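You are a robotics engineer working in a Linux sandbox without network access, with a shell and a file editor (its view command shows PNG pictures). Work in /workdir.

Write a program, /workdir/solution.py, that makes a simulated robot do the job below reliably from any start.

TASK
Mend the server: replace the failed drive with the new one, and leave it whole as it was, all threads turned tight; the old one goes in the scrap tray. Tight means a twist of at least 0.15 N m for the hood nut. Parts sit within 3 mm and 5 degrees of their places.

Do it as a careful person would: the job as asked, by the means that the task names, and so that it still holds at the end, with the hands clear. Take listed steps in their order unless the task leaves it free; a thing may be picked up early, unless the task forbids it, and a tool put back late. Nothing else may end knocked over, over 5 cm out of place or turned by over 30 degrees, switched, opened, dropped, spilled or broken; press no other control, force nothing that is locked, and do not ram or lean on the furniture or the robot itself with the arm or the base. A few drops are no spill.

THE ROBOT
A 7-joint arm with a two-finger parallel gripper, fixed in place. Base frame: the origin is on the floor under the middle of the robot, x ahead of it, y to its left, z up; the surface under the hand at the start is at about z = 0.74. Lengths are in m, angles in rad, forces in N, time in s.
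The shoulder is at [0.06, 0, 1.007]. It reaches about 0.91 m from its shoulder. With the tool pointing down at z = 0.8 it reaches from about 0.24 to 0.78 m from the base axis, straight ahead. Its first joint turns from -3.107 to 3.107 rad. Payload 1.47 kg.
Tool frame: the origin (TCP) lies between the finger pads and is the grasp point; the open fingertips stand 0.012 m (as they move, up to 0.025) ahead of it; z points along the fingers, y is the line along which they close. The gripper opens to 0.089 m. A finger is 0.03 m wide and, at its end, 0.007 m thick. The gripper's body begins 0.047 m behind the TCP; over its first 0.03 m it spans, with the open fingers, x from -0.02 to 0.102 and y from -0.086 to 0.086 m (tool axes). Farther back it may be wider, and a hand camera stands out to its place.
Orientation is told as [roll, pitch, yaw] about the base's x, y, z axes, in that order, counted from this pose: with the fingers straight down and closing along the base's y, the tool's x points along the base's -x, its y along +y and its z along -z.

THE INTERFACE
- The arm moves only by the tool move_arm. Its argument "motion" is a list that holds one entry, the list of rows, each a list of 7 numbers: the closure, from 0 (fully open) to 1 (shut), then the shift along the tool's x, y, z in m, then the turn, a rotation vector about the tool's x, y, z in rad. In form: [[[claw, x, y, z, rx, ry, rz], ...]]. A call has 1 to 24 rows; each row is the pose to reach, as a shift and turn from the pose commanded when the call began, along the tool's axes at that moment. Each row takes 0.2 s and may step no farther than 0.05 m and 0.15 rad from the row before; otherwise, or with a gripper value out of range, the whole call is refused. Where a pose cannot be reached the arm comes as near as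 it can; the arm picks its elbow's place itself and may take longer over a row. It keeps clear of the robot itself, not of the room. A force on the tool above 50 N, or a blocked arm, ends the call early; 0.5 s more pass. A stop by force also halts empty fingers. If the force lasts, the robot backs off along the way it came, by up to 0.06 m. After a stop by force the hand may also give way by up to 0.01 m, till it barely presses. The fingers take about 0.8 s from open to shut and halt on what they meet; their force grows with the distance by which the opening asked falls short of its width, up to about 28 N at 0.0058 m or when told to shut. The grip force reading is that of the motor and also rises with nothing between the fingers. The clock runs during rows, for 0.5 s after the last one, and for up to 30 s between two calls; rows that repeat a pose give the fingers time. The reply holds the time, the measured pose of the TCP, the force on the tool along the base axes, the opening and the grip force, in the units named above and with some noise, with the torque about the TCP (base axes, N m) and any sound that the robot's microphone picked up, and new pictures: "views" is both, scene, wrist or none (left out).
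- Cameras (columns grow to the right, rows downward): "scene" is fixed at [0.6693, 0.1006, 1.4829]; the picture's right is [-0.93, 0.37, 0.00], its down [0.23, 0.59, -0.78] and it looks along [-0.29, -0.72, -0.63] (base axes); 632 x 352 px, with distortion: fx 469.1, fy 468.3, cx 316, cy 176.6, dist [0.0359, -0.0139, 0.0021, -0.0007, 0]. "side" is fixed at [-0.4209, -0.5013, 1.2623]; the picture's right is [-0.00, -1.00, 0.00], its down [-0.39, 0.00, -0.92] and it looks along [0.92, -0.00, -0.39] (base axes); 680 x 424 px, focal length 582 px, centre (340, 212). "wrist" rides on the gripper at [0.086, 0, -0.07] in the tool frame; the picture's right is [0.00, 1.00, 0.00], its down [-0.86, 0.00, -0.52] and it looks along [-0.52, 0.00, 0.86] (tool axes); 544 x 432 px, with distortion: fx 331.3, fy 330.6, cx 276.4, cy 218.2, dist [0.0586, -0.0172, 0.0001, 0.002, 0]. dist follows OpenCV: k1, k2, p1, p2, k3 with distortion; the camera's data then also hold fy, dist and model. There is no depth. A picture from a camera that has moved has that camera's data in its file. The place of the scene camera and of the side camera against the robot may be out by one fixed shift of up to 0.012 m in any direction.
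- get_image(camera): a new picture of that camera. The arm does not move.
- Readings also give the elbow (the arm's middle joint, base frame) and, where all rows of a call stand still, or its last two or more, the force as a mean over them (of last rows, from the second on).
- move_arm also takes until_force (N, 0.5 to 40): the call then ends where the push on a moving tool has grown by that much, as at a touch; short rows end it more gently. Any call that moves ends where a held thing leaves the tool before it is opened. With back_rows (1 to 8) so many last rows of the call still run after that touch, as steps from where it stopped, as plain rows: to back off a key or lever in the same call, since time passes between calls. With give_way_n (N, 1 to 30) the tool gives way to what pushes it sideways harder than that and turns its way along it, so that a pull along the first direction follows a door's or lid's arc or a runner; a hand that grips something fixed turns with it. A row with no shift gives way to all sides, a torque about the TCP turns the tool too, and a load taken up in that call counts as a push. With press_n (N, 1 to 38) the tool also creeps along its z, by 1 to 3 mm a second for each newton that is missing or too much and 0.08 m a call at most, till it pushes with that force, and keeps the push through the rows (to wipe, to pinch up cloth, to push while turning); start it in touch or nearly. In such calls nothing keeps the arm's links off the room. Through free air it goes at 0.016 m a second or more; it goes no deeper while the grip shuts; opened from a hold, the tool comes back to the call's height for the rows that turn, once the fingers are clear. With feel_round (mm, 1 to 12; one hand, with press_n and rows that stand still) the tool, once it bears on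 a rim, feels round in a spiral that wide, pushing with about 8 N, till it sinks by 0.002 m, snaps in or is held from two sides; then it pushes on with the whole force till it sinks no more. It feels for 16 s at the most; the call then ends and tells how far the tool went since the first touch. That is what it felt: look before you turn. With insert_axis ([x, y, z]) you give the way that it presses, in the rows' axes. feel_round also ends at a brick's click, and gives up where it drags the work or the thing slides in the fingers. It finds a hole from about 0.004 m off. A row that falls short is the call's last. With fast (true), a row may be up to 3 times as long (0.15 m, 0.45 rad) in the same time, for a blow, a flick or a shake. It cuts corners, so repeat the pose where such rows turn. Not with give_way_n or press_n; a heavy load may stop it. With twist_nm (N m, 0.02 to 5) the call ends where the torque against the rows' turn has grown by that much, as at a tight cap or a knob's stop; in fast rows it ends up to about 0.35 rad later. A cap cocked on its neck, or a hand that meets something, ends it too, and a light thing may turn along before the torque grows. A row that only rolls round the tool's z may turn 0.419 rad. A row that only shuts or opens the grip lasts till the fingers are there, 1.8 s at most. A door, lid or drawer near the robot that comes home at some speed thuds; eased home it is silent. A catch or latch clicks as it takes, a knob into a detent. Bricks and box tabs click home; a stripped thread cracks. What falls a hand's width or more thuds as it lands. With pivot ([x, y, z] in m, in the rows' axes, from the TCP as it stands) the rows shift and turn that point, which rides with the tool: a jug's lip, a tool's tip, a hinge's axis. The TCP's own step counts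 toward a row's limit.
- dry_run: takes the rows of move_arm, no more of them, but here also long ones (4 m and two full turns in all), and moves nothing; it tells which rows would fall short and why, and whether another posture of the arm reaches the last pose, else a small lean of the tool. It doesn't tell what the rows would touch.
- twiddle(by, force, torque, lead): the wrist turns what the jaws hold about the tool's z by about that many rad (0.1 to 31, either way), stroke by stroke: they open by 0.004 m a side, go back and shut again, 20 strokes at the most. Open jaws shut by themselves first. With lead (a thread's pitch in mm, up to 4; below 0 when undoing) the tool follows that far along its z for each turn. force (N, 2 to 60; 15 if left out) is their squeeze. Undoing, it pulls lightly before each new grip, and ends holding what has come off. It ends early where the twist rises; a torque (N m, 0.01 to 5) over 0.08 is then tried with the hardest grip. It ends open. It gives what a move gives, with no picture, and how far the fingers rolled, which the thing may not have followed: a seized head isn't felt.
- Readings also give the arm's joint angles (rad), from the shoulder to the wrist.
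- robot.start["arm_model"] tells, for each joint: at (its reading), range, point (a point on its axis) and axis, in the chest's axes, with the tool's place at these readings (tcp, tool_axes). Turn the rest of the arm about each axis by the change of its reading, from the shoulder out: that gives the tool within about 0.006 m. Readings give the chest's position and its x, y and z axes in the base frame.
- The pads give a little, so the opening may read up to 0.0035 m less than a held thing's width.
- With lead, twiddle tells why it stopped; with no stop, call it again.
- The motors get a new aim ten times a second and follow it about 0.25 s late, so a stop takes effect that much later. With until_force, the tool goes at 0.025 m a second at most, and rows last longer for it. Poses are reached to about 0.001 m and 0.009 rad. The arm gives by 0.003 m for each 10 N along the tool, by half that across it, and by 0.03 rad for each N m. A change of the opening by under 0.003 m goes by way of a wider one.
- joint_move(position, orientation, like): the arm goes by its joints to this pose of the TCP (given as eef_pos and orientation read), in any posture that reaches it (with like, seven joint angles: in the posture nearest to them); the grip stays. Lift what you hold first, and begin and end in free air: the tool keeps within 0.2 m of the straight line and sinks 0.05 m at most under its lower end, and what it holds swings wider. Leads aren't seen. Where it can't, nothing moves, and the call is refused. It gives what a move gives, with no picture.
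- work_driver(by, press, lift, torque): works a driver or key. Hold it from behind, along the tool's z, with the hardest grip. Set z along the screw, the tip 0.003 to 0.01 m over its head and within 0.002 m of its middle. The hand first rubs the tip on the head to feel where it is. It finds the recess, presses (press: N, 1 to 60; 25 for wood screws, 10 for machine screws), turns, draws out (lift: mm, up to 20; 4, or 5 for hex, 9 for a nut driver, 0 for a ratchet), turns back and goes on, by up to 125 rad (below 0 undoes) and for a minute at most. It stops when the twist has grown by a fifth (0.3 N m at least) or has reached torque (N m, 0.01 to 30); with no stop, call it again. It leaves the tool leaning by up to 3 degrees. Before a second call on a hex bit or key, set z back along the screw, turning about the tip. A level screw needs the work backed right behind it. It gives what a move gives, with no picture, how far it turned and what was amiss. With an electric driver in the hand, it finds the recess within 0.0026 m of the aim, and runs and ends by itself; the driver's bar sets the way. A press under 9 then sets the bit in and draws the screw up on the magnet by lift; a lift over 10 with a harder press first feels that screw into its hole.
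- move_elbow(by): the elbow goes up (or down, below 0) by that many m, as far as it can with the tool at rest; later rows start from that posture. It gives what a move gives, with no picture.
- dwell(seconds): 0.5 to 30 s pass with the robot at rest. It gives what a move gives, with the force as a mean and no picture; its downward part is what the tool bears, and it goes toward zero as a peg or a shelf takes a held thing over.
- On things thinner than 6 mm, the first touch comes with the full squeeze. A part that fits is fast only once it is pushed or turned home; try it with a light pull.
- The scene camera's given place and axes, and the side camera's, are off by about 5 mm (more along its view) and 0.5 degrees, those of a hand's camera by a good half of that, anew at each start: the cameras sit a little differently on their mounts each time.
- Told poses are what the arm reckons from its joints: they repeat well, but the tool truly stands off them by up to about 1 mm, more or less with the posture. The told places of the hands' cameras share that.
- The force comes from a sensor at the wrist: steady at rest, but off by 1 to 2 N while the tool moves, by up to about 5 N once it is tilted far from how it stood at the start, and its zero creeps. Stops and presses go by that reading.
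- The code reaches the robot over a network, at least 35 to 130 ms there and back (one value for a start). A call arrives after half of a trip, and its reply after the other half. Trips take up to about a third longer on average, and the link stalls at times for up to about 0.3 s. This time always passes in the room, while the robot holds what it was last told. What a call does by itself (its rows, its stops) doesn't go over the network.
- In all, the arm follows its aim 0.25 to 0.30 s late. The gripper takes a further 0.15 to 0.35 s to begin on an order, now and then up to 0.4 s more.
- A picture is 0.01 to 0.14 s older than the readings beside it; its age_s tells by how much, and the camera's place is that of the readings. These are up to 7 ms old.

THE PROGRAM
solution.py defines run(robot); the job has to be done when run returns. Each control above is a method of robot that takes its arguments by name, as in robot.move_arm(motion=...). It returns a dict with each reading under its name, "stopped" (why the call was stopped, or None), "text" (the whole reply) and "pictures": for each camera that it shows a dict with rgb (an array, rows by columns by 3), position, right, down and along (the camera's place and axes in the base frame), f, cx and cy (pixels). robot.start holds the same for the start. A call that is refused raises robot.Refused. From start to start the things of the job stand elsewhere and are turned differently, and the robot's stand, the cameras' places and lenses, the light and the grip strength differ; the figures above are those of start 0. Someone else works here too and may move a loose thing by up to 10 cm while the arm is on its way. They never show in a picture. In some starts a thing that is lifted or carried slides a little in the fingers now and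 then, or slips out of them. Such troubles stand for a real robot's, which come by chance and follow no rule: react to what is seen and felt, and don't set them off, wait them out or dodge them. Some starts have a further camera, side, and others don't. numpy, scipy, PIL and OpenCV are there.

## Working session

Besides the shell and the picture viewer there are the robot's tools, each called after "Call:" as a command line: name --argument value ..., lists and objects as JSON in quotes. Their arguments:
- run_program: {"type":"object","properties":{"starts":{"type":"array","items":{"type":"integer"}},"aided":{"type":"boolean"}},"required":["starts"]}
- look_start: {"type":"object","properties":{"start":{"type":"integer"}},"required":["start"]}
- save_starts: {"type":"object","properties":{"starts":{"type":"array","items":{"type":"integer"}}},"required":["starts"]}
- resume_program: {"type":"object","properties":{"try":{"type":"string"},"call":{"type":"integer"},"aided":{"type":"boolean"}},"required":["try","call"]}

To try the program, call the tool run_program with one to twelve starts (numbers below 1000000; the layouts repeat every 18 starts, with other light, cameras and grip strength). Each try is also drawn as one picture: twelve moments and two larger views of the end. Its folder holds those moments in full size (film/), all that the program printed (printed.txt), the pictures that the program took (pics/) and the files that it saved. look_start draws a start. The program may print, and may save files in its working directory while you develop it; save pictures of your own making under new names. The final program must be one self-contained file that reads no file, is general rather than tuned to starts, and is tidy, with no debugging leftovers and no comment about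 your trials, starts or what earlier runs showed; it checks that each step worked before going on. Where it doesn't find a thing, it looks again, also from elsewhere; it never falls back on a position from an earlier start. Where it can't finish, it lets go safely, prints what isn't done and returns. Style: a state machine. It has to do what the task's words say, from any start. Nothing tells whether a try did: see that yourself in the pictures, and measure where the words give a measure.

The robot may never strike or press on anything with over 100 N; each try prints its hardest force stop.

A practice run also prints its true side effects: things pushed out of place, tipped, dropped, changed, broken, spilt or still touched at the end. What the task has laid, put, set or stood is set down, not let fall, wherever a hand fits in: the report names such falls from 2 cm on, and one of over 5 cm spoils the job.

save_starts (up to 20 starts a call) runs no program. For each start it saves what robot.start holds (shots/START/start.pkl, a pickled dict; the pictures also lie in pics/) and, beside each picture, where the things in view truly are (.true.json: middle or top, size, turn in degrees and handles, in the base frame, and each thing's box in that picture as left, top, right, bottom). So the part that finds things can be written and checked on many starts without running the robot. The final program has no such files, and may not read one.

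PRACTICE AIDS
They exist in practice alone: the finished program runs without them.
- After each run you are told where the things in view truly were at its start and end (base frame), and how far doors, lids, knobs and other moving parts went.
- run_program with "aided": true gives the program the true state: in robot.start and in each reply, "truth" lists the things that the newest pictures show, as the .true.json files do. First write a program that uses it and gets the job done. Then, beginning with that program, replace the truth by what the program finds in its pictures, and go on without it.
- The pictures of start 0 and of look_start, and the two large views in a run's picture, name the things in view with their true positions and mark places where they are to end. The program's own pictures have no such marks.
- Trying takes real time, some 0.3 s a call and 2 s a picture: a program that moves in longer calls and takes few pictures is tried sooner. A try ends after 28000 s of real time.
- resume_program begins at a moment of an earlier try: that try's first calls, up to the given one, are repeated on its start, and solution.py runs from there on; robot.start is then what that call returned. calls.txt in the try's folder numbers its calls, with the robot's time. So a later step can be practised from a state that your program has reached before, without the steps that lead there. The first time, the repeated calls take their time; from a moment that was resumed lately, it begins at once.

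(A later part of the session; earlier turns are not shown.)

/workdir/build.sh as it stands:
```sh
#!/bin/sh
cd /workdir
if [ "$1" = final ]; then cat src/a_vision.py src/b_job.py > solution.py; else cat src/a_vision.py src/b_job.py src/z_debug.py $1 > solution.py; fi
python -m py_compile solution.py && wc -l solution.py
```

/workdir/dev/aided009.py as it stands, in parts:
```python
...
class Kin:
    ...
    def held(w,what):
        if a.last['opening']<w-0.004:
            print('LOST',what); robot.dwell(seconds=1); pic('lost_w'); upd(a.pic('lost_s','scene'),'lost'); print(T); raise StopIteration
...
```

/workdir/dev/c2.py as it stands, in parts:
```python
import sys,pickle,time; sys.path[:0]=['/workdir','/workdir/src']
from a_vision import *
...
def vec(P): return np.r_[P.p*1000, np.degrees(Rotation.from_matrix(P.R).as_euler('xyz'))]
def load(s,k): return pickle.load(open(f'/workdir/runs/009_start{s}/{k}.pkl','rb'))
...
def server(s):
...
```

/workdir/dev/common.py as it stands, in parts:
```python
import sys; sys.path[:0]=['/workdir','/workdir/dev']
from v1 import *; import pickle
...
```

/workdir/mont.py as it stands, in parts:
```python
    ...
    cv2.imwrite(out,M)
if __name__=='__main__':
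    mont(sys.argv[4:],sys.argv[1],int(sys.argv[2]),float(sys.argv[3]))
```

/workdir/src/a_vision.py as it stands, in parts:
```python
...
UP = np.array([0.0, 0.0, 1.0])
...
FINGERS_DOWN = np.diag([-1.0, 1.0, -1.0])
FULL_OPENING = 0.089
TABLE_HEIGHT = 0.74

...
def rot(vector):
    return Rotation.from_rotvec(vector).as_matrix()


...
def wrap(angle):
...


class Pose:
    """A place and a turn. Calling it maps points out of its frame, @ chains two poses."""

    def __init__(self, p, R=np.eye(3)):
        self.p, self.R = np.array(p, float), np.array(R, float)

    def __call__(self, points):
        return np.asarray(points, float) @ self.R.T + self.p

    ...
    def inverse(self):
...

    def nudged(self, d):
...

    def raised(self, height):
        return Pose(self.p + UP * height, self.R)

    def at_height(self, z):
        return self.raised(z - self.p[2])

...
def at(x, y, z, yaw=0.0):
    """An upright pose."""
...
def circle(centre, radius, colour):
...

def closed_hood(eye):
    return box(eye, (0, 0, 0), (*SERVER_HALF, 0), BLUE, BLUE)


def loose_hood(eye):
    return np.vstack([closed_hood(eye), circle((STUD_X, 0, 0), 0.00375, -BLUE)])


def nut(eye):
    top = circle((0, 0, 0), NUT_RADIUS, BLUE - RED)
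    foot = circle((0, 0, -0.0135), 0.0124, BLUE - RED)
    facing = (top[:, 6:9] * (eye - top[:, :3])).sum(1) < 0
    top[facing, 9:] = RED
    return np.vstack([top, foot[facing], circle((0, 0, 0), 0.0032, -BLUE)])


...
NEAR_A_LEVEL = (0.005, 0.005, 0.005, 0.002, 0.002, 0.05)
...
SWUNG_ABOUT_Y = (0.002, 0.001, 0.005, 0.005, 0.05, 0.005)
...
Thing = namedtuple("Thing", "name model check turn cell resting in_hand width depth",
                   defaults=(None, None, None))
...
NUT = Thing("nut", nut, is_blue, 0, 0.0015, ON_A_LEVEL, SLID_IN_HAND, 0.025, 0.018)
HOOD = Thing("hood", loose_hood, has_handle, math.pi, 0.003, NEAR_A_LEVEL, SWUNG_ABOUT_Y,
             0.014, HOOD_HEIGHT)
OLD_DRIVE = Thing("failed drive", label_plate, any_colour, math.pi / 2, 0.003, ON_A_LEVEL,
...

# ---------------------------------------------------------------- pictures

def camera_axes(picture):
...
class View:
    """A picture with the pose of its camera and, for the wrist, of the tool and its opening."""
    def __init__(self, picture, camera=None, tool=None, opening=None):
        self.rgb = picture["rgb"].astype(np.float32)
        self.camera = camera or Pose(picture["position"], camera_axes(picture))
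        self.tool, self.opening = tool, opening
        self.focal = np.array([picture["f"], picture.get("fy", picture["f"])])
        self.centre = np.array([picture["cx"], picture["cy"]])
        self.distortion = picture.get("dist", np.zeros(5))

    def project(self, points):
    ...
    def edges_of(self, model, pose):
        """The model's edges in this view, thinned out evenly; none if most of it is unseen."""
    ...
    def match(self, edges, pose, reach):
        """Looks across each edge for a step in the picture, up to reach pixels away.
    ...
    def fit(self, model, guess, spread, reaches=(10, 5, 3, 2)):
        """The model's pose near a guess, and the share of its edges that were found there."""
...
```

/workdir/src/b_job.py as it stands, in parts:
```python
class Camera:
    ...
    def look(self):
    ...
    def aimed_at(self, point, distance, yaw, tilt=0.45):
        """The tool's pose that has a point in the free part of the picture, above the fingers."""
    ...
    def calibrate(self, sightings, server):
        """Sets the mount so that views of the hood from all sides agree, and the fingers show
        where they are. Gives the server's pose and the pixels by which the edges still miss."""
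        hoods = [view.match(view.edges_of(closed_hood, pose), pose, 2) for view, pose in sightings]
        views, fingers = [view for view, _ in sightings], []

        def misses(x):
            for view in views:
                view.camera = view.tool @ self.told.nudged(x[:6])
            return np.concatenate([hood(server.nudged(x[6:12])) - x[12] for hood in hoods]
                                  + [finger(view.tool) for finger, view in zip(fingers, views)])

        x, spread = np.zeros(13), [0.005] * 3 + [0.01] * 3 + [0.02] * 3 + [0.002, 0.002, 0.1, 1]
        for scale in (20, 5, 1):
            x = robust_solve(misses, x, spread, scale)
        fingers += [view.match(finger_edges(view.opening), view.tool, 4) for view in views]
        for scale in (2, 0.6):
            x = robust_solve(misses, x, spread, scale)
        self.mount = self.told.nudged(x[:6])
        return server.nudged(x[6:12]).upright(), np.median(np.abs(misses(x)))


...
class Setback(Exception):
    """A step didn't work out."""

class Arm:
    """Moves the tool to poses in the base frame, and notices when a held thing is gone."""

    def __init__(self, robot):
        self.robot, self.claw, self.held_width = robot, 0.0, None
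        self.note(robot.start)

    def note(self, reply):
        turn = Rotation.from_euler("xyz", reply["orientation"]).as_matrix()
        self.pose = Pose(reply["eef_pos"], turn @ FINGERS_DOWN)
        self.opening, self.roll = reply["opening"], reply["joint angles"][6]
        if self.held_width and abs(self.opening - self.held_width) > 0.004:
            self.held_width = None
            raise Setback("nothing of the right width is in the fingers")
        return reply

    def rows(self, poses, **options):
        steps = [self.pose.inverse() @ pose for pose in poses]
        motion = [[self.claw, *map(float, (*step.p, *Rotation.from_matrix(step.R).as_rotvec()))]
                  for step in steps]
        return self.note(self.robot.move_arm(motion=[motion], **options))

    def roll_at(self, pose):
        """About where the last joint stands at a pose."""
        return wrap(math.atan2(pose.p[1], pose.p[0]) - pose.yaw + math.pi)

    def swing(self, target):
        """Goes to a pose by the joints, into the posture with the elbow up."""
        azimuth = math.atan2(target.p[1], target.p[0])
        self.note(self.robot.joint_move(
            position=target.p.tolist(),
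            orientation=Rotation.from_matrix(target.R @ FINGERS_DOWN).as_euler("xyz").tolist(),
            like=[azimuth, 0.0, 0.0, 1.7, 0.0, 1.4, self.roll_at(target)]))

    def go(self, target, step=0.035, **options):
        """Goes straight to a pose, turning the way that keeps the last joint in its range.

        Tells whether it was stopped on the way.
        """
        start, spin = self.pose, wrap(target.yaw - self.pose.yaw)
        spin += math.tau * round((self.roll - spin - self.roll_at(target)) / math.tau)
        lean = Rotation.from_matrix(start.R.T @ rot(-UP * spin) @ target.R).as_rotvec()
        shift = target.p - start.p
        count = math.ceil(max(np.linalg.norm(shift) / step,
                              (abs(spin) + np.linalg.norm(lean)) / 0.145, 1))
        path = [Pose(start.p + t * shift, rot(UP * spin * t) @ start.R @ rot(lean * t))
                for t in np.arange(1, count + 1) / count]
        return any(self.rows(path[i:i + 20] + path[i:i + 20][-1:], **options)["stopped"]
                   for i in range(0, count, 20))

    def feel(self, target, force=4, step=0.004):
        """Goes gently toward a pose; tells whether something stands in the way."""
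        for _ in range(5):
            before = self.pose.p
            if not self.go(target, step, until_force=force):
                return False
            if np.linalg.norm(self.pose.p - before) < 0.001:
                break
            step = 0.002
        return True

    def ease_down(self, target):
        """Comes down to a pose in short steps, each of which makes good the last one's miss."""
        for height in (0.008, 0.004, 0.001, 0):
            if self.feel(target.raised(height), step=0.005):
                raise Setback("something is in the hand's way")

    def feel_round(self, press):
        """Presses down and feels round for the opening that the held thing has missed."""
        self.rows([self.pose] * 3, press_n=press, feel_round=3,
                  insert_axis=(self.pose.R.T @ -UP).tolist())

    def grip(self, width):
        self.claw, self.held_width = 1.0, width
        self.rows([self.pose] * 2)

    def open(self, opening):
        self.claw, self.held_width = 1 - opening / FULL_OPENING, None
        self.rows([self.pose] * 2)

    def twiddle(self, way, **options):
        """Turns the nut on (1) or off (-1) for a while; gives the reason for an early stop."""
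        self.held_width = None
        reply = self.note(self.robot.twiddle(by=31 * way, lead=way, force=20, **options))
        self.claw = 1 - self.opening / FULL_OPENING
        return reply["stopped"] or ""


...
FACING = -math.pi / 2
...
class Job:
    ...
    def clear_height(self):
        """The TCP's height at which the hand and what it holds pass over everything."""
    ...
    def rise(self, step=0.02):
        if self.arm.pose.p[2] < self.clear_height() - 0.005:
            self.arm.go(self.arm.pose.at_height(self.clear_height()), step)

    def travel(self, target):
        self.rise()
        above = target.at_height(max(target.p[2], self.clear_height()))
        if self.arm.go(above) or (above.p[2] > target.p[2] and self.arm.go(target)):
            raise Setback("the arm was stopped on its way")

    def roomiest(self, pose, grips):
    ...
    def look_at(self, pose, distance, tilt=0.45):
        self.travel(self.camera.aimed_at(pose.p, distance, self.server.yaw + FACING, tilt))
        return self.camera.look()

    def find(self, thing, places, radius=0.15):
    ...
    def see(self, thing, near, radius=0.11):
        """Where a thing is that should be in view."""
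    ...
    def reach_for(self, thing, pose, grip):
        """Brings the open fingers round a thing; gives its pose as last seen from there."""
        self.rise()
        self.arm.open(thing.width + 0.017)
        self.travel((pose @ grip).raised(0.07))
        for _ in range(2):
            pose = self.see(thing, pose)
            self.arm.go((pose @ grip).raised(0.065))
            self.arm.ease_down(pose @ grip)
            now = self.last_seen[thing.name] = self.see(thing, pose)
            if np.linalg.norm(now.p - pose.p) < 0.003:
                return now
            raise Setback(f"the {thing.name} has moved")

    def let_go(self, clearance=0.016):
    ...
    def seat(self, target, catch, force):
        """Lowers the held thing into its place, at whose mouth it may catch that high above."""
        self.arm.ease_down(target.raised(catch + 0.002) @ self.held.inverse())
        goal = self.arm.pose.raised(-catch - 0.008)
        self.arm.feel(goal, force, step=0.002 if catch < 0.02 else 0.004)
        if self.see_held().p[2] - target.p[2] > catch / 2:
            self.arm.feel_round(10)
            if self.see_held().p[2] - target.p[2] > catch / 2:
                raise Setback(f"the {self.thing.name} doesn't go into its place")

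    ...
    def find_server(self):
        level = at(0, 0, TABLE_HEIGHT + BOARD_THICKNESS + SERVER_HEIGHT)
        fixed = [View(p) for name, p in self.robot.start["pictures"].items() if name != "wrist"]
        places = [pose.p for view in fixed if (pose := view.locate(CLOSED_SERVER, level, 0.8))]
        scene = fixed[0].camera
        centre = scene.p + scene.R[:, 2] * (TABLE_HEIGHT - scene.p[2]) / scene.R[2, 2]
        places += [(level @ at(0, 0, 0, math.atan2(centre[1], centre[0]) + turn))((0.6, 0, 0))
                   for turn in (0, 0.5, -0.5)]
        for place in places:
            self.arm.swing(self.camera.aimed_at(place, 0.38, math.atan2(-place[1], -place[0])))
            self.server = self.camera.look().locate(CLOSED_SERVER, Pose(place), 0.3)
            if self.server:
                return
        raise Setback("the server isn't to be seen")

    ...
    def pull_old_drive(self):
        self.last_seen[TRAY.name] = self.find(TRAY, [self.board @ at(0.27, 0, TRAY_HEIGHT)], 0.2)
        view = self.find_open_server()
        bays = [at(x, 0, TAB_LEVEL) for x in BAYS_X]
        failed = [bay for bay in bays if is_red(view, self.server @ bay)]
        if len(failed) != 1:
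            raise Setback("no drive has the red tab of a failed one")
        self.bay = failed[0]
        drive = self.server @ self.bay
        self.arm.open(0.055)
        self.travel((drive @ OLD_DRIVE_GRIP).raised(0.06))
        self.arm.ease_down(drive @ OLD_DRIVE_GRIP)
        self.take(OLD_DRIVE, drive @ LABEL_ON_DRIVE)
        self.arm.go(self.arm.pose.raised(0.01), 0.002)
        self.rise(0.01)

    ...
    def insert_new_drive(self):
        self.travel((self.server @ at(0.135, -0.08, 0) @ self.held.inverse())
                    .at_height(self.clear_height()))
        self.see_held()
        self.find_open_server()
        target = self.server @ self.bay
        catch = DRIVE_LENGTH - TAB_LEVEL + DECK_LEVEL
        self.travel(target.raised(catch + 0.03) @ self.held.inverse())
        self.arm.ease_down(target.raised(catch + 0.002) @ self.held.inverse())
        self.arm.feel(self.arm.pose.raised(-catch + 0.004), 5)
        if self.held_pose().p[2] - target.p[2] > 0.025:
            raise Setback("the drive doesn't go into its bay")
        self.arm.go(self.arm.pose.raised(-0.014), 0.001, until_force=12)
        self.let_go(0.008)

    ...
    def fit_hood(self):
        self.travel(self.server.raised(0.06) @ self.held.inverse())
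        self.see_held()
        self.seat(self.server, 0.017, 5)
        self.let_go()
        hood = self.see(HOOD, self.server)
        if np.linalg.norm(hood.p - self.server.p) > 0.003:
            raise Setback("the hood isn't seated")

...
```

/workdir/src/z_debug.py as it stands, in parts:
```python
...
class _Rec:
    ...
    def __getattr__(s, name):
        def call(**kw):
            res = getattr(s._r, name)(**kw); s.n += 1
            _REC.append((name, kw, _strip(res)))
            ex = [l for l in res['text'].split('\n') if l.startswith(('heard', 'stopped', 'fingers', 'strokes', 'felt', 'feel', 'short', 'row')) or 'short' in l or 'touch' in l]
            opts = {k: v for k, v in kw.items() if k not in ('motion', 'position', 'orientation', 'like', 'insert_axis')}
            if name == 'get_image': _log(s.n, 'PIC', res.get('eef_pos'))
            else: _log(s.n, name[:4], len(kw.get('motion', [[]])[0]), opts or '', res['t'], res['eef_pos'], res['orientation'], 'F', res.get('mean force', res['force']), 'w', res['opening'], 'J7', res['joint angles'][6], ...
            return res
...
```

```bash
cd /workdir && python - <<'E'
import re
a=open('src/a_vision.py').read(); b=open('src/b_job.py').read()
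def sub(s,old,new):
    assert s.count(old)==1,(s.count(old),old); return s.replace(old,new)
a=sub(a,'''    def raised(self, height):''','''    def nudge_to(self, other):
        step = self.inverse() @ other
        return np.r_[step.p, Rotation.from_matrix(step.R).as_rotvec()]

    def raised(self, height):''')
a=sub(a,'''class Pose:''','''def azimuth(point):
    return math.atan2(point[1], point[0])


class Pose:''')
i=b.index('class Arm:'); j=b.index('    def twiddle(self')
b=b[:i]+'''class Arm:
    """Moves the tool to poses in the base frame, and notices when a held thing is gone.

    pose is where the tool is; aim is the commanded pose, from which the rows count.
    """

    def __init__(self, robot):
        self.robot, self.claw, self.held_width = robot, 0.0, None
        self.note(robot.start)

    def note(self, reply):
        turn = Rotation.from_euler("xyz", reply["orientation"]).as_matrix()
        self.pose = self.aim = Pose(reply["eef_pos"], turn @ FINGERS_DOWN)
        self.opening, self.joints = reply["opening"], reply["joint angles"]
        if self.held_width and abs(self.opening - self.held_width) > 0.004:
            self.held_width = None
            raise Setback("nothing of the right width is in the fingers")
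        return reply["stopped"] or ""

    def move(self, poses, **options):
        rows = [[self.claw, *self.aim.nudge_to(pose).tolist()] for pose in poses]
        return self.note(self.robot.move_arm(motion=[rows], **options))

    def follow(self, poses, **options):
        """Goes through the poses; tells whether it was stopped on the way."""
        if self.move(poses, **options):
            return True
        miss = self.pose.nudge_to(poses[-1])
        if np.linalg.norm(miss[:3]) > 0.01 or np.linalg.norm(miss[3:]) > 0.1:
            raise Setback("the arm doesn't reach")
        self.aim = self.pose.nudged(0.75 * miss)
        return False

    def roll_at(self, pose):
        """About where the last joint stands at a pose."""
        return wrap(azimuth(pose.p) - pose.yaw + math.pi)

    def swing(self, target):
        """Goes to a pose by the joints, into the posture with the elbow up."""
        self.note(self.robot.joint_move(
            position=target.p.tolist(),
            orientation=Rotation.from_matrix(target.R @ FINGERS_DOWN).as_euler("xyz").tolist(),
            like=[azimuth(target.p), 0.0, 0.0, 1.7, 0.0, 1.4, self.roll_at(target)]))

    def go(self, target, step=0.035, **options):
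        """Goes straight to a pose, turning the way that keeps the last joint in its range.

        Tells whether it was stopped on the way.
        """
        start, spin = self.aim, wrap(target.yaw - self.aim.yaw)
        roll = self.joints[6] - spin + wrap(azimuth(target.p) - azimuth(start.p))
        if abs(roll) > max(2.9, abs(self.joints[6]) + 0.1):
            spin += math.copysign(math.tau, roll)
        lean = Rotation.from_matrix(start.R.T @ rot(-UP * spin) @ target.R).as_rotvec()
        shift = target.p - start.p
        count = math.ceil(max(np.linalg.norm(shift) / step,
                              (abs(spin) + np.linalg.norm(lean)) / 0.145, 1))
        path = [Pose(start.p + t * shift, rot(UP * spin * t) @ start.R @ rot(lean * t))
                for t in np.arange(1, count + 1) / count]
        return any(self.follow(path[i:i + 23] + path[i:i + 23][-1:], **options)
                   for i in range(0, count, 23))

    def feel(self, target, force=4, step=0.004):
        """Goes gently toward a pose; tells whether something stands in the way."""
        for _ in range(5):
            before = self.pose.p
            if not self.go(target, step, until_force=force):
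                return False
            if np.linalg.norm(self.pose.p - before) < 0.001:
                break
            step = 0.002
        return True

    def ease_down(self, target):
        """Comes down to a pose in short steps, each of which lessens the last one's miss."""
        for height in (0.008, 0.003, 0):
            if self.feel(target.raised(height), step=0.005):
                raise Setback("something is in the hand's way")

    def feel_round(self, press):
        """Presses down and feels round for the opening that the held thing has missed."""
        self.move([self.aim] * 3, press_n=press, feel_round=3,
                  insert_axis=(self.aim.R.T @ -UP).tolist())

    def grip(self, width):
        self.claw, self.held_width = 1.0, width
        self.follow([self.aim] * 2)

    def open(self, opening):
        self.claw, self.held_width = 1 - opening / FULL_OPENING, None
        self.follow([self.aim] * 2)

'''+b[j:]
b=sub(b,'''        reply = self.note(self.robot.twiddle(by=31 * way, lead=way, force=20, **options))
        self.claw = 1 - self.opening / FULL_OPENING
        return reply["stopped"] or ""''','''        stop = self.note(self.robot.twiddle(by=31 * way, lead=way, force=20, **options))
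        self.claw = 1 - self.opening / FULL_OPENING
        return stop''')
b=sub(b,'''            self.arm.go(self.arm.pose.at_height(self.clear_height()), step)
''','''            self.arm.go(self.arm.aim.at_height(self.clear_height()), step)
''')
b=sub(b,'''        self.rise()
        above = target''','''        self.rise()
        if abs(self.arm.joints[2]) > 0.8:
            self.arm.go(self.arm.aim.at_height(max(self.arm.aim.p[2], self.clear_height() + 0.05)))
            self.arm.swing(self.arm.aim)
        above = target''')
b=sub(b,'''        self.travel(self.camera.aimed_at(pose.p, distance, self.server.yaw + FACING, tilt))
        return self.camera.look()
''','''        """Looks down on a pose, at less of a tilt where the wrist would be near the shoulder."""
        for lean in np.linspace(tilt, 0, 5):
            stance = self.camera.aimed_at(pose.p, distance, self.server.yaw + FACING, lean)
            if np.linalg.norm(stance(WRIST)[:2]) > 0.38:
                break
        self.travel(stance)
        return self.camera.look()
''')
a=sub(a,'FULL_OPENING = 0.089\n','WRIST = (0, 0, -0.247)\nFULL_OPENING = 0.089\n')
b=sub(b,'''        for _ in range(2):
            pose = self.see(thing, pose)
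            self.arm.go((pose @ grip).raised(0.065))
            self.arm.ease_down(pose @ grip)
            now = self.last_seen[thing.name] = self.see(thing, pose)
            if np.linalg.norm(now.p - pose.p) < 0.003:
                return now
            raise Setback(f"the {thing.name} has moved")
''','''        pose = self.last_seen[thing.name] = self.see(thing, pose)
        self.arm.go((pose @ grip).raised(0.065))
        self.arm.ease_down(pose @ grip)
        now = self.last_seen[thing.name] = self.see(thing, pose)
        if np.linalg.norm(now.p - pose.p) > 0.003:
            raise Setback(f"the {thing.name} has moved")
        return now
''')
b=sub(b,'''        goal = self.arm.pose.raised(-catch - 0.008)
''','''        goal = target.raised(-0.006) @ self.held.inverse()
''')
b=sub(b,'''        self.arm.feel(self.arm.pose.raised(-catch + 0.004), 5)
''','''        self.arm.feel(target.raised(0.006) @ self.held.inverse(), 5)
''')
b=b.replace('math.atan2(centre[1], centre[0])','azimuth(centre)').replace('math.atan2(-place[1], -place[0])','azimuth(-place)')
b=b.replace('self.arm.go(self.arm.pose.raised(','self.arm.go(self.arm.aim.raised(')
open('src/a_vision.py','w').write(a); open('src/b_job.py','w').write(b)
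E
./build.sh; cat > dev/hood1.py <<'E'
import sys,pickle,json; sys.path[:0]=['/workdir','/workdir/src','/workdir/dev']
from c2 import *
from PIL import Image
def runview(run,n,mount):
    R=pickle.load(open(f'/workdir/runs/{run}/rec.pkl','rb'))
    pic=dict(R[n][2]['pictures']['wrist']); pic['rgb']=np.array(Image.open(f'/workdir/runs/{run}/pics/{n:03d}_wrist.png').convert('RGB'))
    r=[x[2] for x in R[:n] if 'eef_pos' in x[2]][-1]
    p0=R[0][2]['pictures']['wrist']; T0=Pose(R[0][2]['eef_pos'],Rotation.from_euler('xyz',R[0][2]['orientation']).as_matrix()@FINGERS_DOWN)
    told=T0.inverse()@Pose(p0['position'],camera_axes(p0)); tool=Pose(r['eef_pos'],camera_axes(pic)@told.R.T)
    return View(pic,tool@told@mount,tool,r['opening'])
def unvec(v): return Pose(np.array(v[:3])/1000,Rotation.from_euler('xyz',v[3:],degrees=True).as_matrix())
def calib(run):
    l=[l for l in open(f'/workdir/runs/{run}/log.txt') if 'mount' in l][-1]
    m,s=[unvec(eval(x+']')) for x in [l[l.index('['):].split(']')[0], l[l.index('server')+7:].split(']')[0]]]
    return m,s
def drawq(v,model,pose,z=2):
    im=cv2.resize((255*(v.rgb/255)**0.7).astype(np.uint8)[:,:,::-1],None,fx=z,fy=z,interpolation=cv2.INTER_CUBIC)
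    e=v.edges_of(model,pose)
    for row in e:
        m=v.match(row[None],pose,2)(pose); u=v.project(pose(row[:3]))
        cv2.circle(im,tuple(np.round(((u+.5)*z-.5)*16).astype(int)),20,(0,200,0) if len(m) and abs(m[0])<1 else (0,0,255),-1,cv2.LINE_AA,4)
    return im
if __name__=='__main__':
    m,S=calib('011_start1'); ims=[]
    for n,g in ((50,S),(150,S@at(-.0016,0,.0607))):
        v=runview('011_start1',n,m); P,q=v.fit(loose_hood,g,NEAR_A_LEVEL); print(vec(S.inverse()@P),q); ims.append(drawq(v,loose_hood,P,1.5))
    cv2.imwrite('/workdir/tmp/a.png',np.hstack(ims))
E
ls runs/011_start1/pics | head -5; python dev/hood1.py
```

```text
1043 solution.py
000_scene.json
000_scene.png
000_side.json
000_side.png
000_wrist.jsonTraceback (most recent call last):
  File "/workdir/dev/hood1.py", line 26, in <module>
    v=runview('011_start1',n,m); P,q=v.fit(loose_hood,g,NEAR_A_LEVEL); print(vec(S.inverse()@P),q); ims.append(drawq(v,loose_hood,P,1.5))
  File "/workdir/dev/hood1.py", line 6, in runview
    pic=dict(R[n][2]['pictures']['wrist']); pic['rgb']=np.array(Image.open(f'/workdir/runs/{run}/pics/{n:03d}_wrist.png').convert('RGB'))
                                                                ~~~~~~~~~~^^^^^^^^^^^^^^^^^^^^^^^^^^^^^^^^^^^^^^^^^^^^^^^
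    fp = builtins.open(filename, "rb")
FileNotFoundError: [Errno 2] No such file or directory: '/workdir/runs/011_start1/pics/050_wrist.png'
```

```bash
cd /workdir && ls runs/011_start1/ runs/011_start1/pics | grep -v json | tr '\n' ' '; grep PIC runs/011_start1/log.txt | cut -d' ' -f1 | tr '\n' ' '; sed -n 1,4p runs/011_start1/calls.txt | cut -c1-200
```

```text
runs/011_start1/: calls.txt film film.png log.txt pics printed.txt rec.pkl solution.py  runs/011_start1/pics: 000_scene.png 000_side.png 000_wrist.png 003_wrist.png 005_wrist.png 008_wrist.png 010_wrist.png 013_wrist.png 017_wrist.png 024_wrist.png 037_wrist.png 041_wrist.png 045_wrist.png 048_wrist.png 051_wrist.png 054_wrist.png 061_wrist.png 066_wrist.png 071_wrist.png 074_wrist.png 076_wrist.png 078_wrist.png 091_wrist.png 095_wrist.png 105_wrist.png 108_wrist.png 113_wrist.png 119_wrist.png 125_wrist.png 128_wrist.png 152_wrist.png 154_wrist.png 158_wrist.png 164_wrist.png 170_wrist.png 177_wrist.png 180_wrist.png 182_wrist.png 187_wrist.png 193_wrist.png 197_wrist.png 198_wrist.png 208_wrist.png 222_wrist.png 2 4 6 8 10 13 19 29 32 36 39 41 44 50 55 59 62 64 66 77 81 90 93 97 103 108 111 133 135 139 145 150 157 160 162 166 172 176 177 186 197 1 7.0 s joint_move
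2 7.1 s get_image
3 9.2 s move_arm
4 9.3 s get_image
```

```bash
cd /workdir && python - <<'E'
s=open('dev/hood1.py').read()
s=s.replace("Image.open(f'/workdir/runs/{run}/pics/{n:03d}_wrist.png')","Image.open(picfile(run,n,R))")
s=s.replace("def runview(","""import glob
def picfile(run,n,R=None):
    R=R or pickle.load(open(f'/workdir/runs/{run}/rec.pkl','rb'))
    k=sum('wrist' in x[2]['pictures'] for x in R[:n]); return sorted(glob.glob(f'/workdir/runs/{run}/pics/*_wrist.png'))[k]
def runview(""")
open('dev/hood1.py','w').write(s)
E
python dev/hood1.py
```

```text
[-0.31 -0.23  0.01  0.03 -0.14 -0.03] 0.7424242424242424
[-1.45  0.17 60.55  0.02  0.06 -0.01] 0.7206703910614525
```

View /workdir/tmp/a.png

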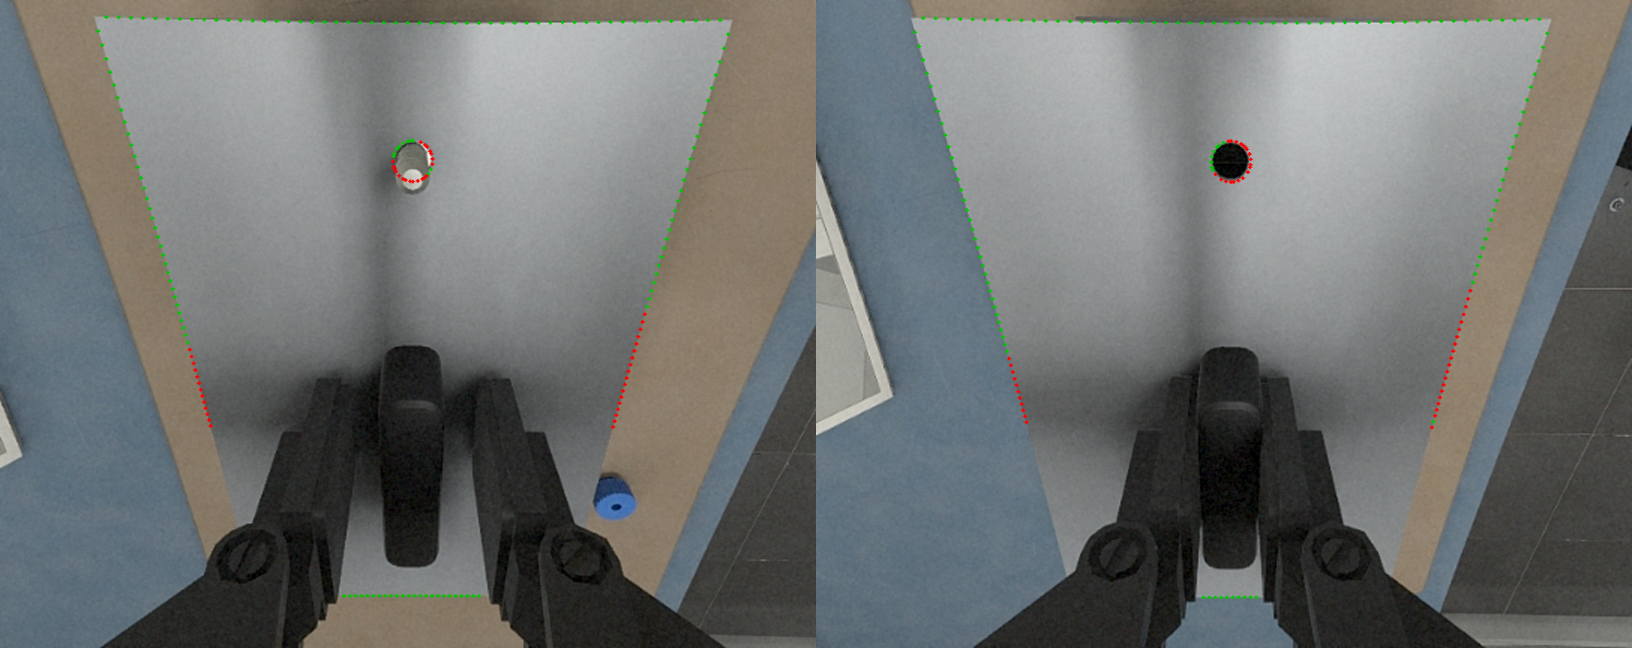

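```bash
cd /workdir && cat > ed.py <<'E'
"""tiny edit helper: from ed import *; A.sub(old,new); B.sub(...); save()"""
class F:
    def __init__(s,p): s.p=p; s.t=open(p).read()
    def sub(s,old,new):
        assert s.t.count(old)==1,(s.t.count(old),old); s.t=s.t.replace(old,new)
    def between(s,a,b,new):
        assert s.t.count(a)==1,(s.t.count(a),a); i=s.t.index(a); j=s.t.index(b,i+1) if b else len(s.t); s.t=s.t[:i]+new+s.t[j:]
A=F('/workdir/src/a_vision.py'); B=F('/workdir/src/b_job.py'); Z=F('/workdir/src/z_debug.py')
def save():
    for f in (A,B,Z): open(f.p,'w').write(f.t)
E
python - <<'E'
from ed import *
A.between('def loose_hood','def nut(','')
A.t=A.t.replace('closed_hood','hood'); B.t=B.t.replace('closed_hood','hood')
A.sub('''HOOD = Thing("hood", loose_hood, has_handle, math.pi, 0.003, NEAR_A_LEVEL, SWUNG_ABOUT_Y,
''','''HOOD = Thing("hood", hood, has_handle, math.pi / 2, 0.003, NEAR_A_LEVEL, SWUNG_ABOUT_Y,
''')
B.sub('''[hood(server.nudged(x[6:12])) - x[12] for hood in hoods]''','''[rim(server.nudged(x[6:12])) - x[12] for rim in rims]''')
B.sub('hoods = [view','rims = [view')
B.sub('''        hood = self.see(HOOD, self.server)
        if np.linalg.norm(hood.p - self.server.p) > 0.003:''','''        if np.linalg.norm(self.see(HOOD, self.server).p - self.server.p) > 0.003:''')
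Z.sub("'J7', res['joint angles'][6],","'J', np.round(res['joint angles'], 1)[[0, 1, 2, 6]].tolist(),")
save()
E
./build.sh; git init -q 2>/dev/null; printf 'runs\nshots\ntmp\nstart0\n__pycache__\n' > .gitignore; git add -A >/dev/null 2>&1; git -c user.name=me -c user.email=me@x commit -qm "first vision-only"
```

```text
1038 solution.py
bash: git: command not found
```

Call:
run_program --starts '[100,101,102,103,104,105,106,107,108,109,110,111]'

```text
start 100: the program ran to its end; ended at 269 s after 60 calls; force stops 0; side effects: none; picture: runs/013_start100/film.png
truly, at the start (base frame, m): server hood middle [0.477, -0.406, 0.879], turned -135.0 degrees; drive middle [0.385, -0.554, 0.81], turned -135.0 degrees; hood nut middle [0.434, -0.448, 0.899], turned -135.0 degrees; scrap tray top [0.222, -0.561, 0.752], turned -45.0 degrees; server middle [0.477, -0.406, 0.825], turned -135.0 degrees; brown work board middle [0.462, -0.392, 0.761], turned -135.0 degrees; scrap tray middle [0.222, -0.561, 0.762], turned -45.0 degrees
truly, at the end (base frame, m): server hood middle [0.477, -0.406, 0.879], turned -135.0 degrees; drive middle [0.385, -0.554, 0.81], turned -135.0 degrees; hood nut middle [0.147, -0.075, 0.055], turned -59.0 degrees; scrap tray top [0.222, -0.561, 0.752], turned -45.0 degrees; server middle [0.477, -0.406, 0.825], turned -135.0 degrees; brown work board middle [0.462, -0.392, 0.761], turned -135.0 degrees
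Trying to put the nut aside: the nut doesn't show in the hand
Trying to put the nut aside: nothing of the right width is in the fingers
Trying to unscrew the hood nut: the nut isn't where it should be
Trying to unscrew the hood nut: the nut isn't where it should be
Trying to unscrew the hood nut: the nut isn't where it should be
Trying to unscrew the hood nut: the nut isn't where it should be
Trying to unscrew the hood nut: the nut isn't where it should be
Not done: unscrew the hood nut; put the nut aside; lift the hood off; put the hood aside; pull the failed drive; lay it in the scrap tray; fetch the new drive; put it in the empty bay; press it home; fetch the hood; put the hood back on; fetch the nut; set it on the stud; turn it tight

start 101: the program ran to its end; ended at 290 s after 67 calls; force stops 0; side effects: none; picture: runs/013_start101/film.png
truly, at the start (base frame, m): server hood middle [0.512, -0.441, 0.879], turned -135.0 degrees; drive middle [0.42, -0.59, 0.81], turned -135.0 degrees; hood nut middle [0.469, -0.484, 0.899], turned -135.0 degrees; scrap tray top [0.257, -0.597, 0.752], turned -45.0 degrees; server middle [0.512, -0.441, 0.825], turned -135.0 degrees; brown work board middle [0.498, -0.427, 0.761], turned -135.0 degrees
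truly, at the end (base frame, m): server hood middle [0.512, -0.441, 0.879], turned -135.0 degrees; drive middle [0.42, -0.59, 0.81], turned -135.0 degrees; hood nut middle [0.469, -0.484, 0.905], turned 37.0 degrees; scrap tray top [0.257, -0.597, 0.752], turned -45.0 degrees; server middle [0.512, -0.441, 0.825], turned -135.0 degrees; brown work board middle [0.498, -0.427, 0.761], turned -135.0 degrees; scrap tray middle [0.257, -0.597, 0.762], turned -45.0 degrees; leaflet middle [0.704, -0.715, 0.873], turned -135.0 degrees
Trying to put the nut aside: the nut doesn't show in the hand
Trying to put the nut aside: the nut doesn't show in the hand
Trying to put the nut aside: the nut doesn't show in the hand
Trying to put the nut aside: the nut doesn't show in the hand
Trying to put the nut aside: the nut doesn't show in the hand
Not done: put the nut aside; lift the hood off; put the hood aside; pull the failed drive; lay it in the scrap tray; fetch the new drive; put it in the empty bay; press it home; fetch the hood; put the hood back on; fetch the nut; set it on the stud; turn it tight

start 102: the program ran to its end; ended at 292 s after 67 calls; force stops 0; side effects: none; picture: runs/013_start102/film.png
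truly, at the start (base frame, m): server hood middle [0.406, -0.477, 0.879], turned -135.0 degrees; drive middle [0.314, -0.625, 0.81], turned -135.0 degrees; hood nut middle [0.363, -0.519, 0.899], turned -135.0 degrees; scrap tray top [0.151, -0.632, 0.752], turned -45.0 degrees; scrap tray middle [0.151, -0.632, 0.762], turned -45.0 degrees
truly, at the end (base frame, m): server hood middle [0.414, -0.472, 0.887], turned -133.0 degrees; drive middle [0.314, -0.625, 0.81], turned -135.0 degrees; hood nut middle [0.444, -0.247, 0.757], turned -135.0 degrees; scrap tray top [0.151, -0.632, 0.752], turned -45.0 degrees; server middle [0.406, -0.477, 0.825], turned -135.0 degrees; brown work board middle [0.392, -0.463, 0.761], turned -135.0 degrees; leaflet middle [0.654, -0.631, 0.873], turned -132.0 degrees; scrap tray middle [0.151, -0.632, 0.762], turned -45.0 degrees
Trying to lift the hood off: nothing of the right width is in the fingers
Trying to lift the hood off: the arm was stopped on its way
Trying to lift the hood off: the hood isn't where it should be
Trying to lift the hood off: the hood isn't where it should be
Trying to lift the hood off: the hood isn't where it should be
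Not done: lift the hood off; put the hood aside; pull the failed drive; lay it in the scrap tray; fetch the new drive; put it in the empty bay; press it home; fetch the hood; put the hood back on; fetch the nut; set it on the stud; turn it tight

start 103: the program ran to its end; ended at 351 s after 101 calls; force stops 0; side effects: failed drive was dropped, not set down; picture: runs/013_start103/film.png
truly, at the start (base frame, m): server hood middle [0.477, -0.406, 0.879], turned -135.0 degrees; drive middle [0.385, -0.554, 0.81], turned -135.0 degrees; hood nut middle [0.434, -0.448, 0.899], turned -135.0 degrees; scrap tray top [0.222, -0.561, 0.752], turned -45.0 degrees; server middle [0.477, -0.406, 0.825], turned -135.0 degrees
truly, at the end (base frame, m): server hood middle [0.619, -0.235, 0.779], turned -135.0 degrees; drive middle [0.519, -0.364, 0.822], turned -135.0 degrees; drive middle [0.498, -0.384, 0.822], turned -135.0 degrees; drive middle [0.385, -0.554, 0.81], turned -135.0 degrees; drive middle [0.457, -0.425, 0.822], turned -135.0 degrees; hood nut middle [0.516, -0.175, 0.757], turned -135.0 degrees; failed drive middle [0.492, -0.521, 0.756], turned 110.0 degrees; scrap tray top [0.222, -0.562, 0.752], turned -45.0 degrees; server middle [0.476, -0.406, 0.825], turned -135.0 degrees; brown work board middle [0.462, -0.392, 0.761], turned -135.0 degrees; leaflet middle [0.754, -0.571, 0.873], turned -131.0 degrees; scrap tray middle [0.222, -0.562, 0.762], turned -45.0 degrees
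Trying to lift the hood off: nothing of the right width is in the fingers
Trying to lay it in the scrap tray: the failed drive doesn't show in the hand
Trying to lay it in the scrap tray: the failed drive doesn't show in the hand
Trying to lay it in the scrap tray: the failed drive doesn't show in the hand
Trying to lay it in the scrap tray: the failed drive doesn't show in the hand
Trying to lay it in the scrap tray: the failed drive doesn't show in the hand
Not done: lay it in the scrap tray; fetch the new drive; put it in the empty bay; press it home; fetch the hood; put the hood back on; fetch the nut; set it on the stud; turn it tight

start 104: the program ran to its end; ended at 534 s after 217 calls; force stops 0; side effects: none; picture: runs/013_start104/film.png
truly, at the start (base frame, m): server hood middle [0.406, -0.406, 0.879], turned -135.0 degrees; drive middle [0.314, -0.554, 0.81], turned -135.0 degrees; hood nut middle [0.363, -0.448, 0.899], turned -135.0 degrees; scrap tray top [0.151, -0.561, 0.752], turned -45.0 degrees; scrap tray middle [0.151, -0.561, 0.762], turned -45.0 degrees
truly, at the end (base frame, m): server hood middle [0.401, -0.405, 0.879], turned -138.0 degrees; drive middle [0.402, -0.403, 0.822], turned -138.0 degrees; hood nut middle [0.444, -0.175, 0.757], turned -136.0 degrees; failed drive middle [0.155, -0.566, 0.76], turned 138.0 degrees; scrap tray top [0.151, -0.561, 0.752], turned -45.0 degrees; server middle [0.401, -0.404, 0.825], turned -138.0 degrees; brown work board middle [0.392, -0.392, 0.761], turned -135.0 degrees
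Trying to set it on the stud: the nut doesn't show in the hand
Trying to set it on the stud: the nut doesn't show in the hand
Trying to set it on the stud: the nut doesn't show in the hand
Trying to set it on the stud: the nut doesn't show in the hand
Trying to set it on the stud: the nut doesn't show in the hand
Not done: set it on the stud; turn it tight

start 105: the program ran to its end; ended at 273 s after 61 calls; force stops 0; side effects: none; picture: runs/013_start105/film.png
truly, at the start (base frame, m): server hood middle [0.477, -0.406, 0.879], turned -135.0 degrees; drive middle [0.385, -0.554, 0.81], turned -135.0 degrees; hood nut middle [0.434, -0.448, 0.899], turned -135.0 degrees; scrap tray top [0.222, -0.561, 0.752], turned -45.0 degrees; scrap tray middle [0.222, -0.561, 0.762], turned -45.0 degrees; server middle [0.477, -0.406, 0.825], turned -135.0 degrees; brown work board middle [0.462, -0.392, 0.761], turned -135.0 degrees
truly, at the end (base frame, m): server hood middle [0.477, -0.406, 0.879], turned -135.0 degrees; drive middle [0.385, -0.554, 0.81], turned -135.0 degrees; hood nut middle [0.434, -0.448, 0.905], turned 13.0 degrees; scrap tray top [0.222, -0.561, 0.752], turned -45.0 degrees; server middle [0.477, -0.406, 0.825], turned -135.0 degrees; brown work board middle [0.462, -0.392, 0.761], turned -135.0 degrees; scrap tray middle [0.222, -0.561, 0.762], turned -45.0 degrees; leaflet middle [0.649, -0.687, 0.873], turned -138.0 degrees
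Trying to put the nut aside: the nut doesn't show in the hand
Trying to put the nut aside: the nut doesn't show in the hand
Trying to put the nut aside: the nut doesn't show in the hand
Trying to put the nut aside: the nut doesn't show in the hand
Trying to put the nut aside: the nut doesn't show in the hand
Not done: put the nut aside; lift the hood off; put the hood aside; pull the failed drive; lay it in the scrap tray; fetch the new drive; put it in the empty bay; press it home; fetch the hood; put the hood back on; fetch the nut; set it on the stud; turn it tight

start 106: the program ran to its end; ended at 631 s after 185 calls; force stops 0; side effects: none; picture: runs/013_start106/film.png
truly, at the start (base frame, m): server hood middle [0.406, -0.335, 0.879], turned -135.0 degrees; drive middle [0.314, -0.484, 0.81], turned -135.0 degrees; hood nut middle [0.363, -0.378, 0.899], turned -135.0 degrees; scrap tray top [0.151, -0.491, 0.752], turned -45.0 degrees; scrap tray middle [0.151, -0.491, 0.762], turned -45.0 degrees
truly, at the end (base frame, m): server hood middle [0.406, -0.335, 0.879], turned -135.0 degrees; drive middle [0.407, -0.334, 0.822], turned -135.0 degrees; hood nut middle [0.363, -0.378, 0.899], turned -160.0 degrees; failed drive middle [0.153, -0.494, 0.76], turned 139.0 degrees; scrap tray top [0.151, -0.491, 0.752], turned -45.0 degrees; server middle [0.406, -0.335, 0.825], turned -135.0 degrees; brown work board middle [0.392, -0.321, 0.761], turned -135.0 degrees; scrap tray middle [0.151, -0.491, 0.762], turned -45.0 degrees; leaflet middle [0.617, -0.563, 0.873], turned -145.0 degrees
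Job done.

start 107: the program ran to its end; ended at 615 s after 181 calls; force stops 0; side effects: none; picture: runs/013_start107/film.png
truly, at the start (base frame, m): server hood middle [0.335, -0.406, 0.879], turned -135.0 degrees; drive middle [0.243, -0.554, 0.81], turned -135.0 degrees; hood nut middle [0.293, -0.448, 0.899], turned -135.0 degrees; scrap tray top [0.08, -0.561, 0.752], turned -45.0 degrees; server middle [0.335, -0.406, 0.825], turned -135.0 degrees
truly, at the end (base frame, m): server hood middle [0.335, -0.406, 0.879], turned -135.0 degrees; drive middle [0.336, -0.404, 0.822], turned -135.0 degrees; hood nut middle [0.292, -0.448, 0.899], turned -170.0 degrees; failed drive middle [0.084, -0.565, 0.76], turned 140.0 degrees; scrap tray top [0.08, -0.561, 0.752], turned -45.0 degrees; server middle [0.335, -0.406, 0.825], turned -135.0 degrees; brown work board middle [0.321, -0.392, 0.761], turned -135.0 degrees; scrap tray middle [0.08, -0.561, 0.762], turned -45.0 degrees; leaflet middle [0.602, -0.602, 0.873], turned -140.0 degrees
Job done.

start 108: the program ran to its end; ended at 627 s after 185 calls; force stops 0; side effects: none; picture: runs/013_start108/film.png
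truly, at the start (base frame, m): server hood middle [0.406, -0.477, 0.879], turned -135.0 degrees; drive middle [0.314, -0.625, 0.81], turned -135.0 degrees; hood nut middle [0.363, -0.519, 0.899], turned -135.0 degrees; scrap tray top [0.257, -0.699, 0.752], turned 144.0 degrees
truly, at the end (base frame, m): server hood middle [0.406, -0.477, 0.879], turned -135.0 degrees; drive middle [0.407, -0.475, 0.822], turned -135.0 degrees; hood nut middle [0.363, -0.519, 0.899], turned -161.0 degrees; failed drive middle [0.26, -0.702, 0.76], turned 141.0 degrees; scrap tray top [0.257, -0.699, 0.752], turned 144.0 degrees; server middle [0.406, -0.477, 0.825], turned -135.0 degrees; brown work board middle [0.392, -0.462, 0.761], turned -135.0 degrees; scrap tray middle [0.257, -0.699, 0.762], turned 144.0 degrees; leaflet middle [0.692, -0.631, 0.873], turned -142.0 degrees
Job done.

start 109: the program ran to its end; ended at 634 s after 183 calls; force stops 0; side effects: none; picture: runs/013_start109/film.png
truly, at the start (base frame, m): server hood middle [0.441, -0.512, 0.879], turned -135.0 degrees; drive middle [0.349, -0.661, 0.81], turned -135.0 degrees; hood nut middle [0.399, -0.554, 0.899], turned -135.0 degrees; scrap tray top [0.187, -0.668, 0.752], turned -45.0 degrees; scrap tray middle [0.187, -0.668, 0.762], turned -45.0 degrees
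truly, at the end (base frame, m): server hood middle [0.442, -0.512, 0.879], turned -135.0 degrees; drive middle [0.443, -0.511, 0.822], turned -135.0 degrees; hood nut middle [0.399, -0.554, 0.899], turned -160.0 degrees; failed drive middle [0.19, -0.67, 0.76], turned 143.0 degrees; scrap tray top [0.186, -0.667, 0.752], turned -45.0 degrees; server middle [0.441, -0.512, 0.825], turned -135.0 degrees; brown work board middle [0.427, -0.498, 0.761], turned -135.0 degrees; scrap tray middle [0.186, -0.667, 0.762], turned -45.0 degrees; leaflet middle [0.635, -0.783, 0.873], turned -141.0 degrees
Job done.

start 110: the program ran to its end; ended at 624 s after 184 calls; force stops 0; side effects: none; picture: runs/013_start110/film.png
truly, at the start (base frame, m): server hood middle [0.3, -0.441, 0.879], turned -135.0 degrees; drive middle [0.208, -0.59, 0.81], turned -135.0 degrees; hood nut middle [0.257, -0.484, 0.899], turned -135.0 degrees; scrap tray top [0.045, -0.597, 0.752], turned -45.0 degrees; scrap tray middle [0.045, -0.597, 0.762], turned -45.0 degrees
truly, at the end (base frame, m): server hood middle [0.3, -0.442, 0.879], turned -135.0 degrees; drive middle [0.301, -0.44, 0.822], turned -135.0 degrees; hood nut middle [0.257, -0.484, 0.899], turned 179.0 degrees; failed drive middle [0.048, -0.599, 0.76], turned 150.0 degrees; scrap tray top [0.045, -0.597, 0.752], turned -45.0 degrees; server middle [0.3, -0.441, 0.825], turned -135.0 degrees; brown work board middle [0.286, -0.427, 0.761], turned -135.0 degrees; scrap tray middle [0.045, -0.597, 0.762], turned -45.0 degrees; leaflet middle [0.572, -0.561, 0.873], turned -136.0 degrees
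Job done.

start 111: the program ran to its end; ended at 619 s after 180 calls; force stops 0; side effects: none; picture: runs/013_start111/film.png
truly, at the start (base frame, m): server hood middle [0.441, -0.512, 0.879], turned -135.0 degrees; drive middle [0.349, -0.661, 0.81], turned -135.0 degrees; hood nut middle [0.399, -0.554, 0.899], turned -135.0 degrees; scrap tray top [0.187, -0.668, 0.752], turned -45.0 degrees; server middle [0.441, -0.512, 0.825], turned -135.0 degrees; brown work board middle [0.427, -0.498, 0.761], turned -135.0 degrees
truly, at the end (base frame, m): server hood middle [0.441, -0.511, 0.879], turned -135.0 degrees; drive middle [0.443, -0.511, 0.822], turned -135.0 degrees; hood nut middle [0.399, -0.554, 0.899], turned 179.0 degrees; failed drive middle [0.189, -0.671, 0.76], turned 138.0 degrees; scrap tray top [0.187, -0.668, 0.752], turned -45.0 degrees; server middle [0.441, -0.512, 0.825], turned -135.0 degrees; brown work board middle [0.427, -0.498, 0.761], turned -135.0 degrees; scrap tray middle [0.187, -0.668, 0.762], turned -45.0 degrees; leaflet middle [0.714, -0.682, 0.873], turned -136.0 degrees
Job done.
```

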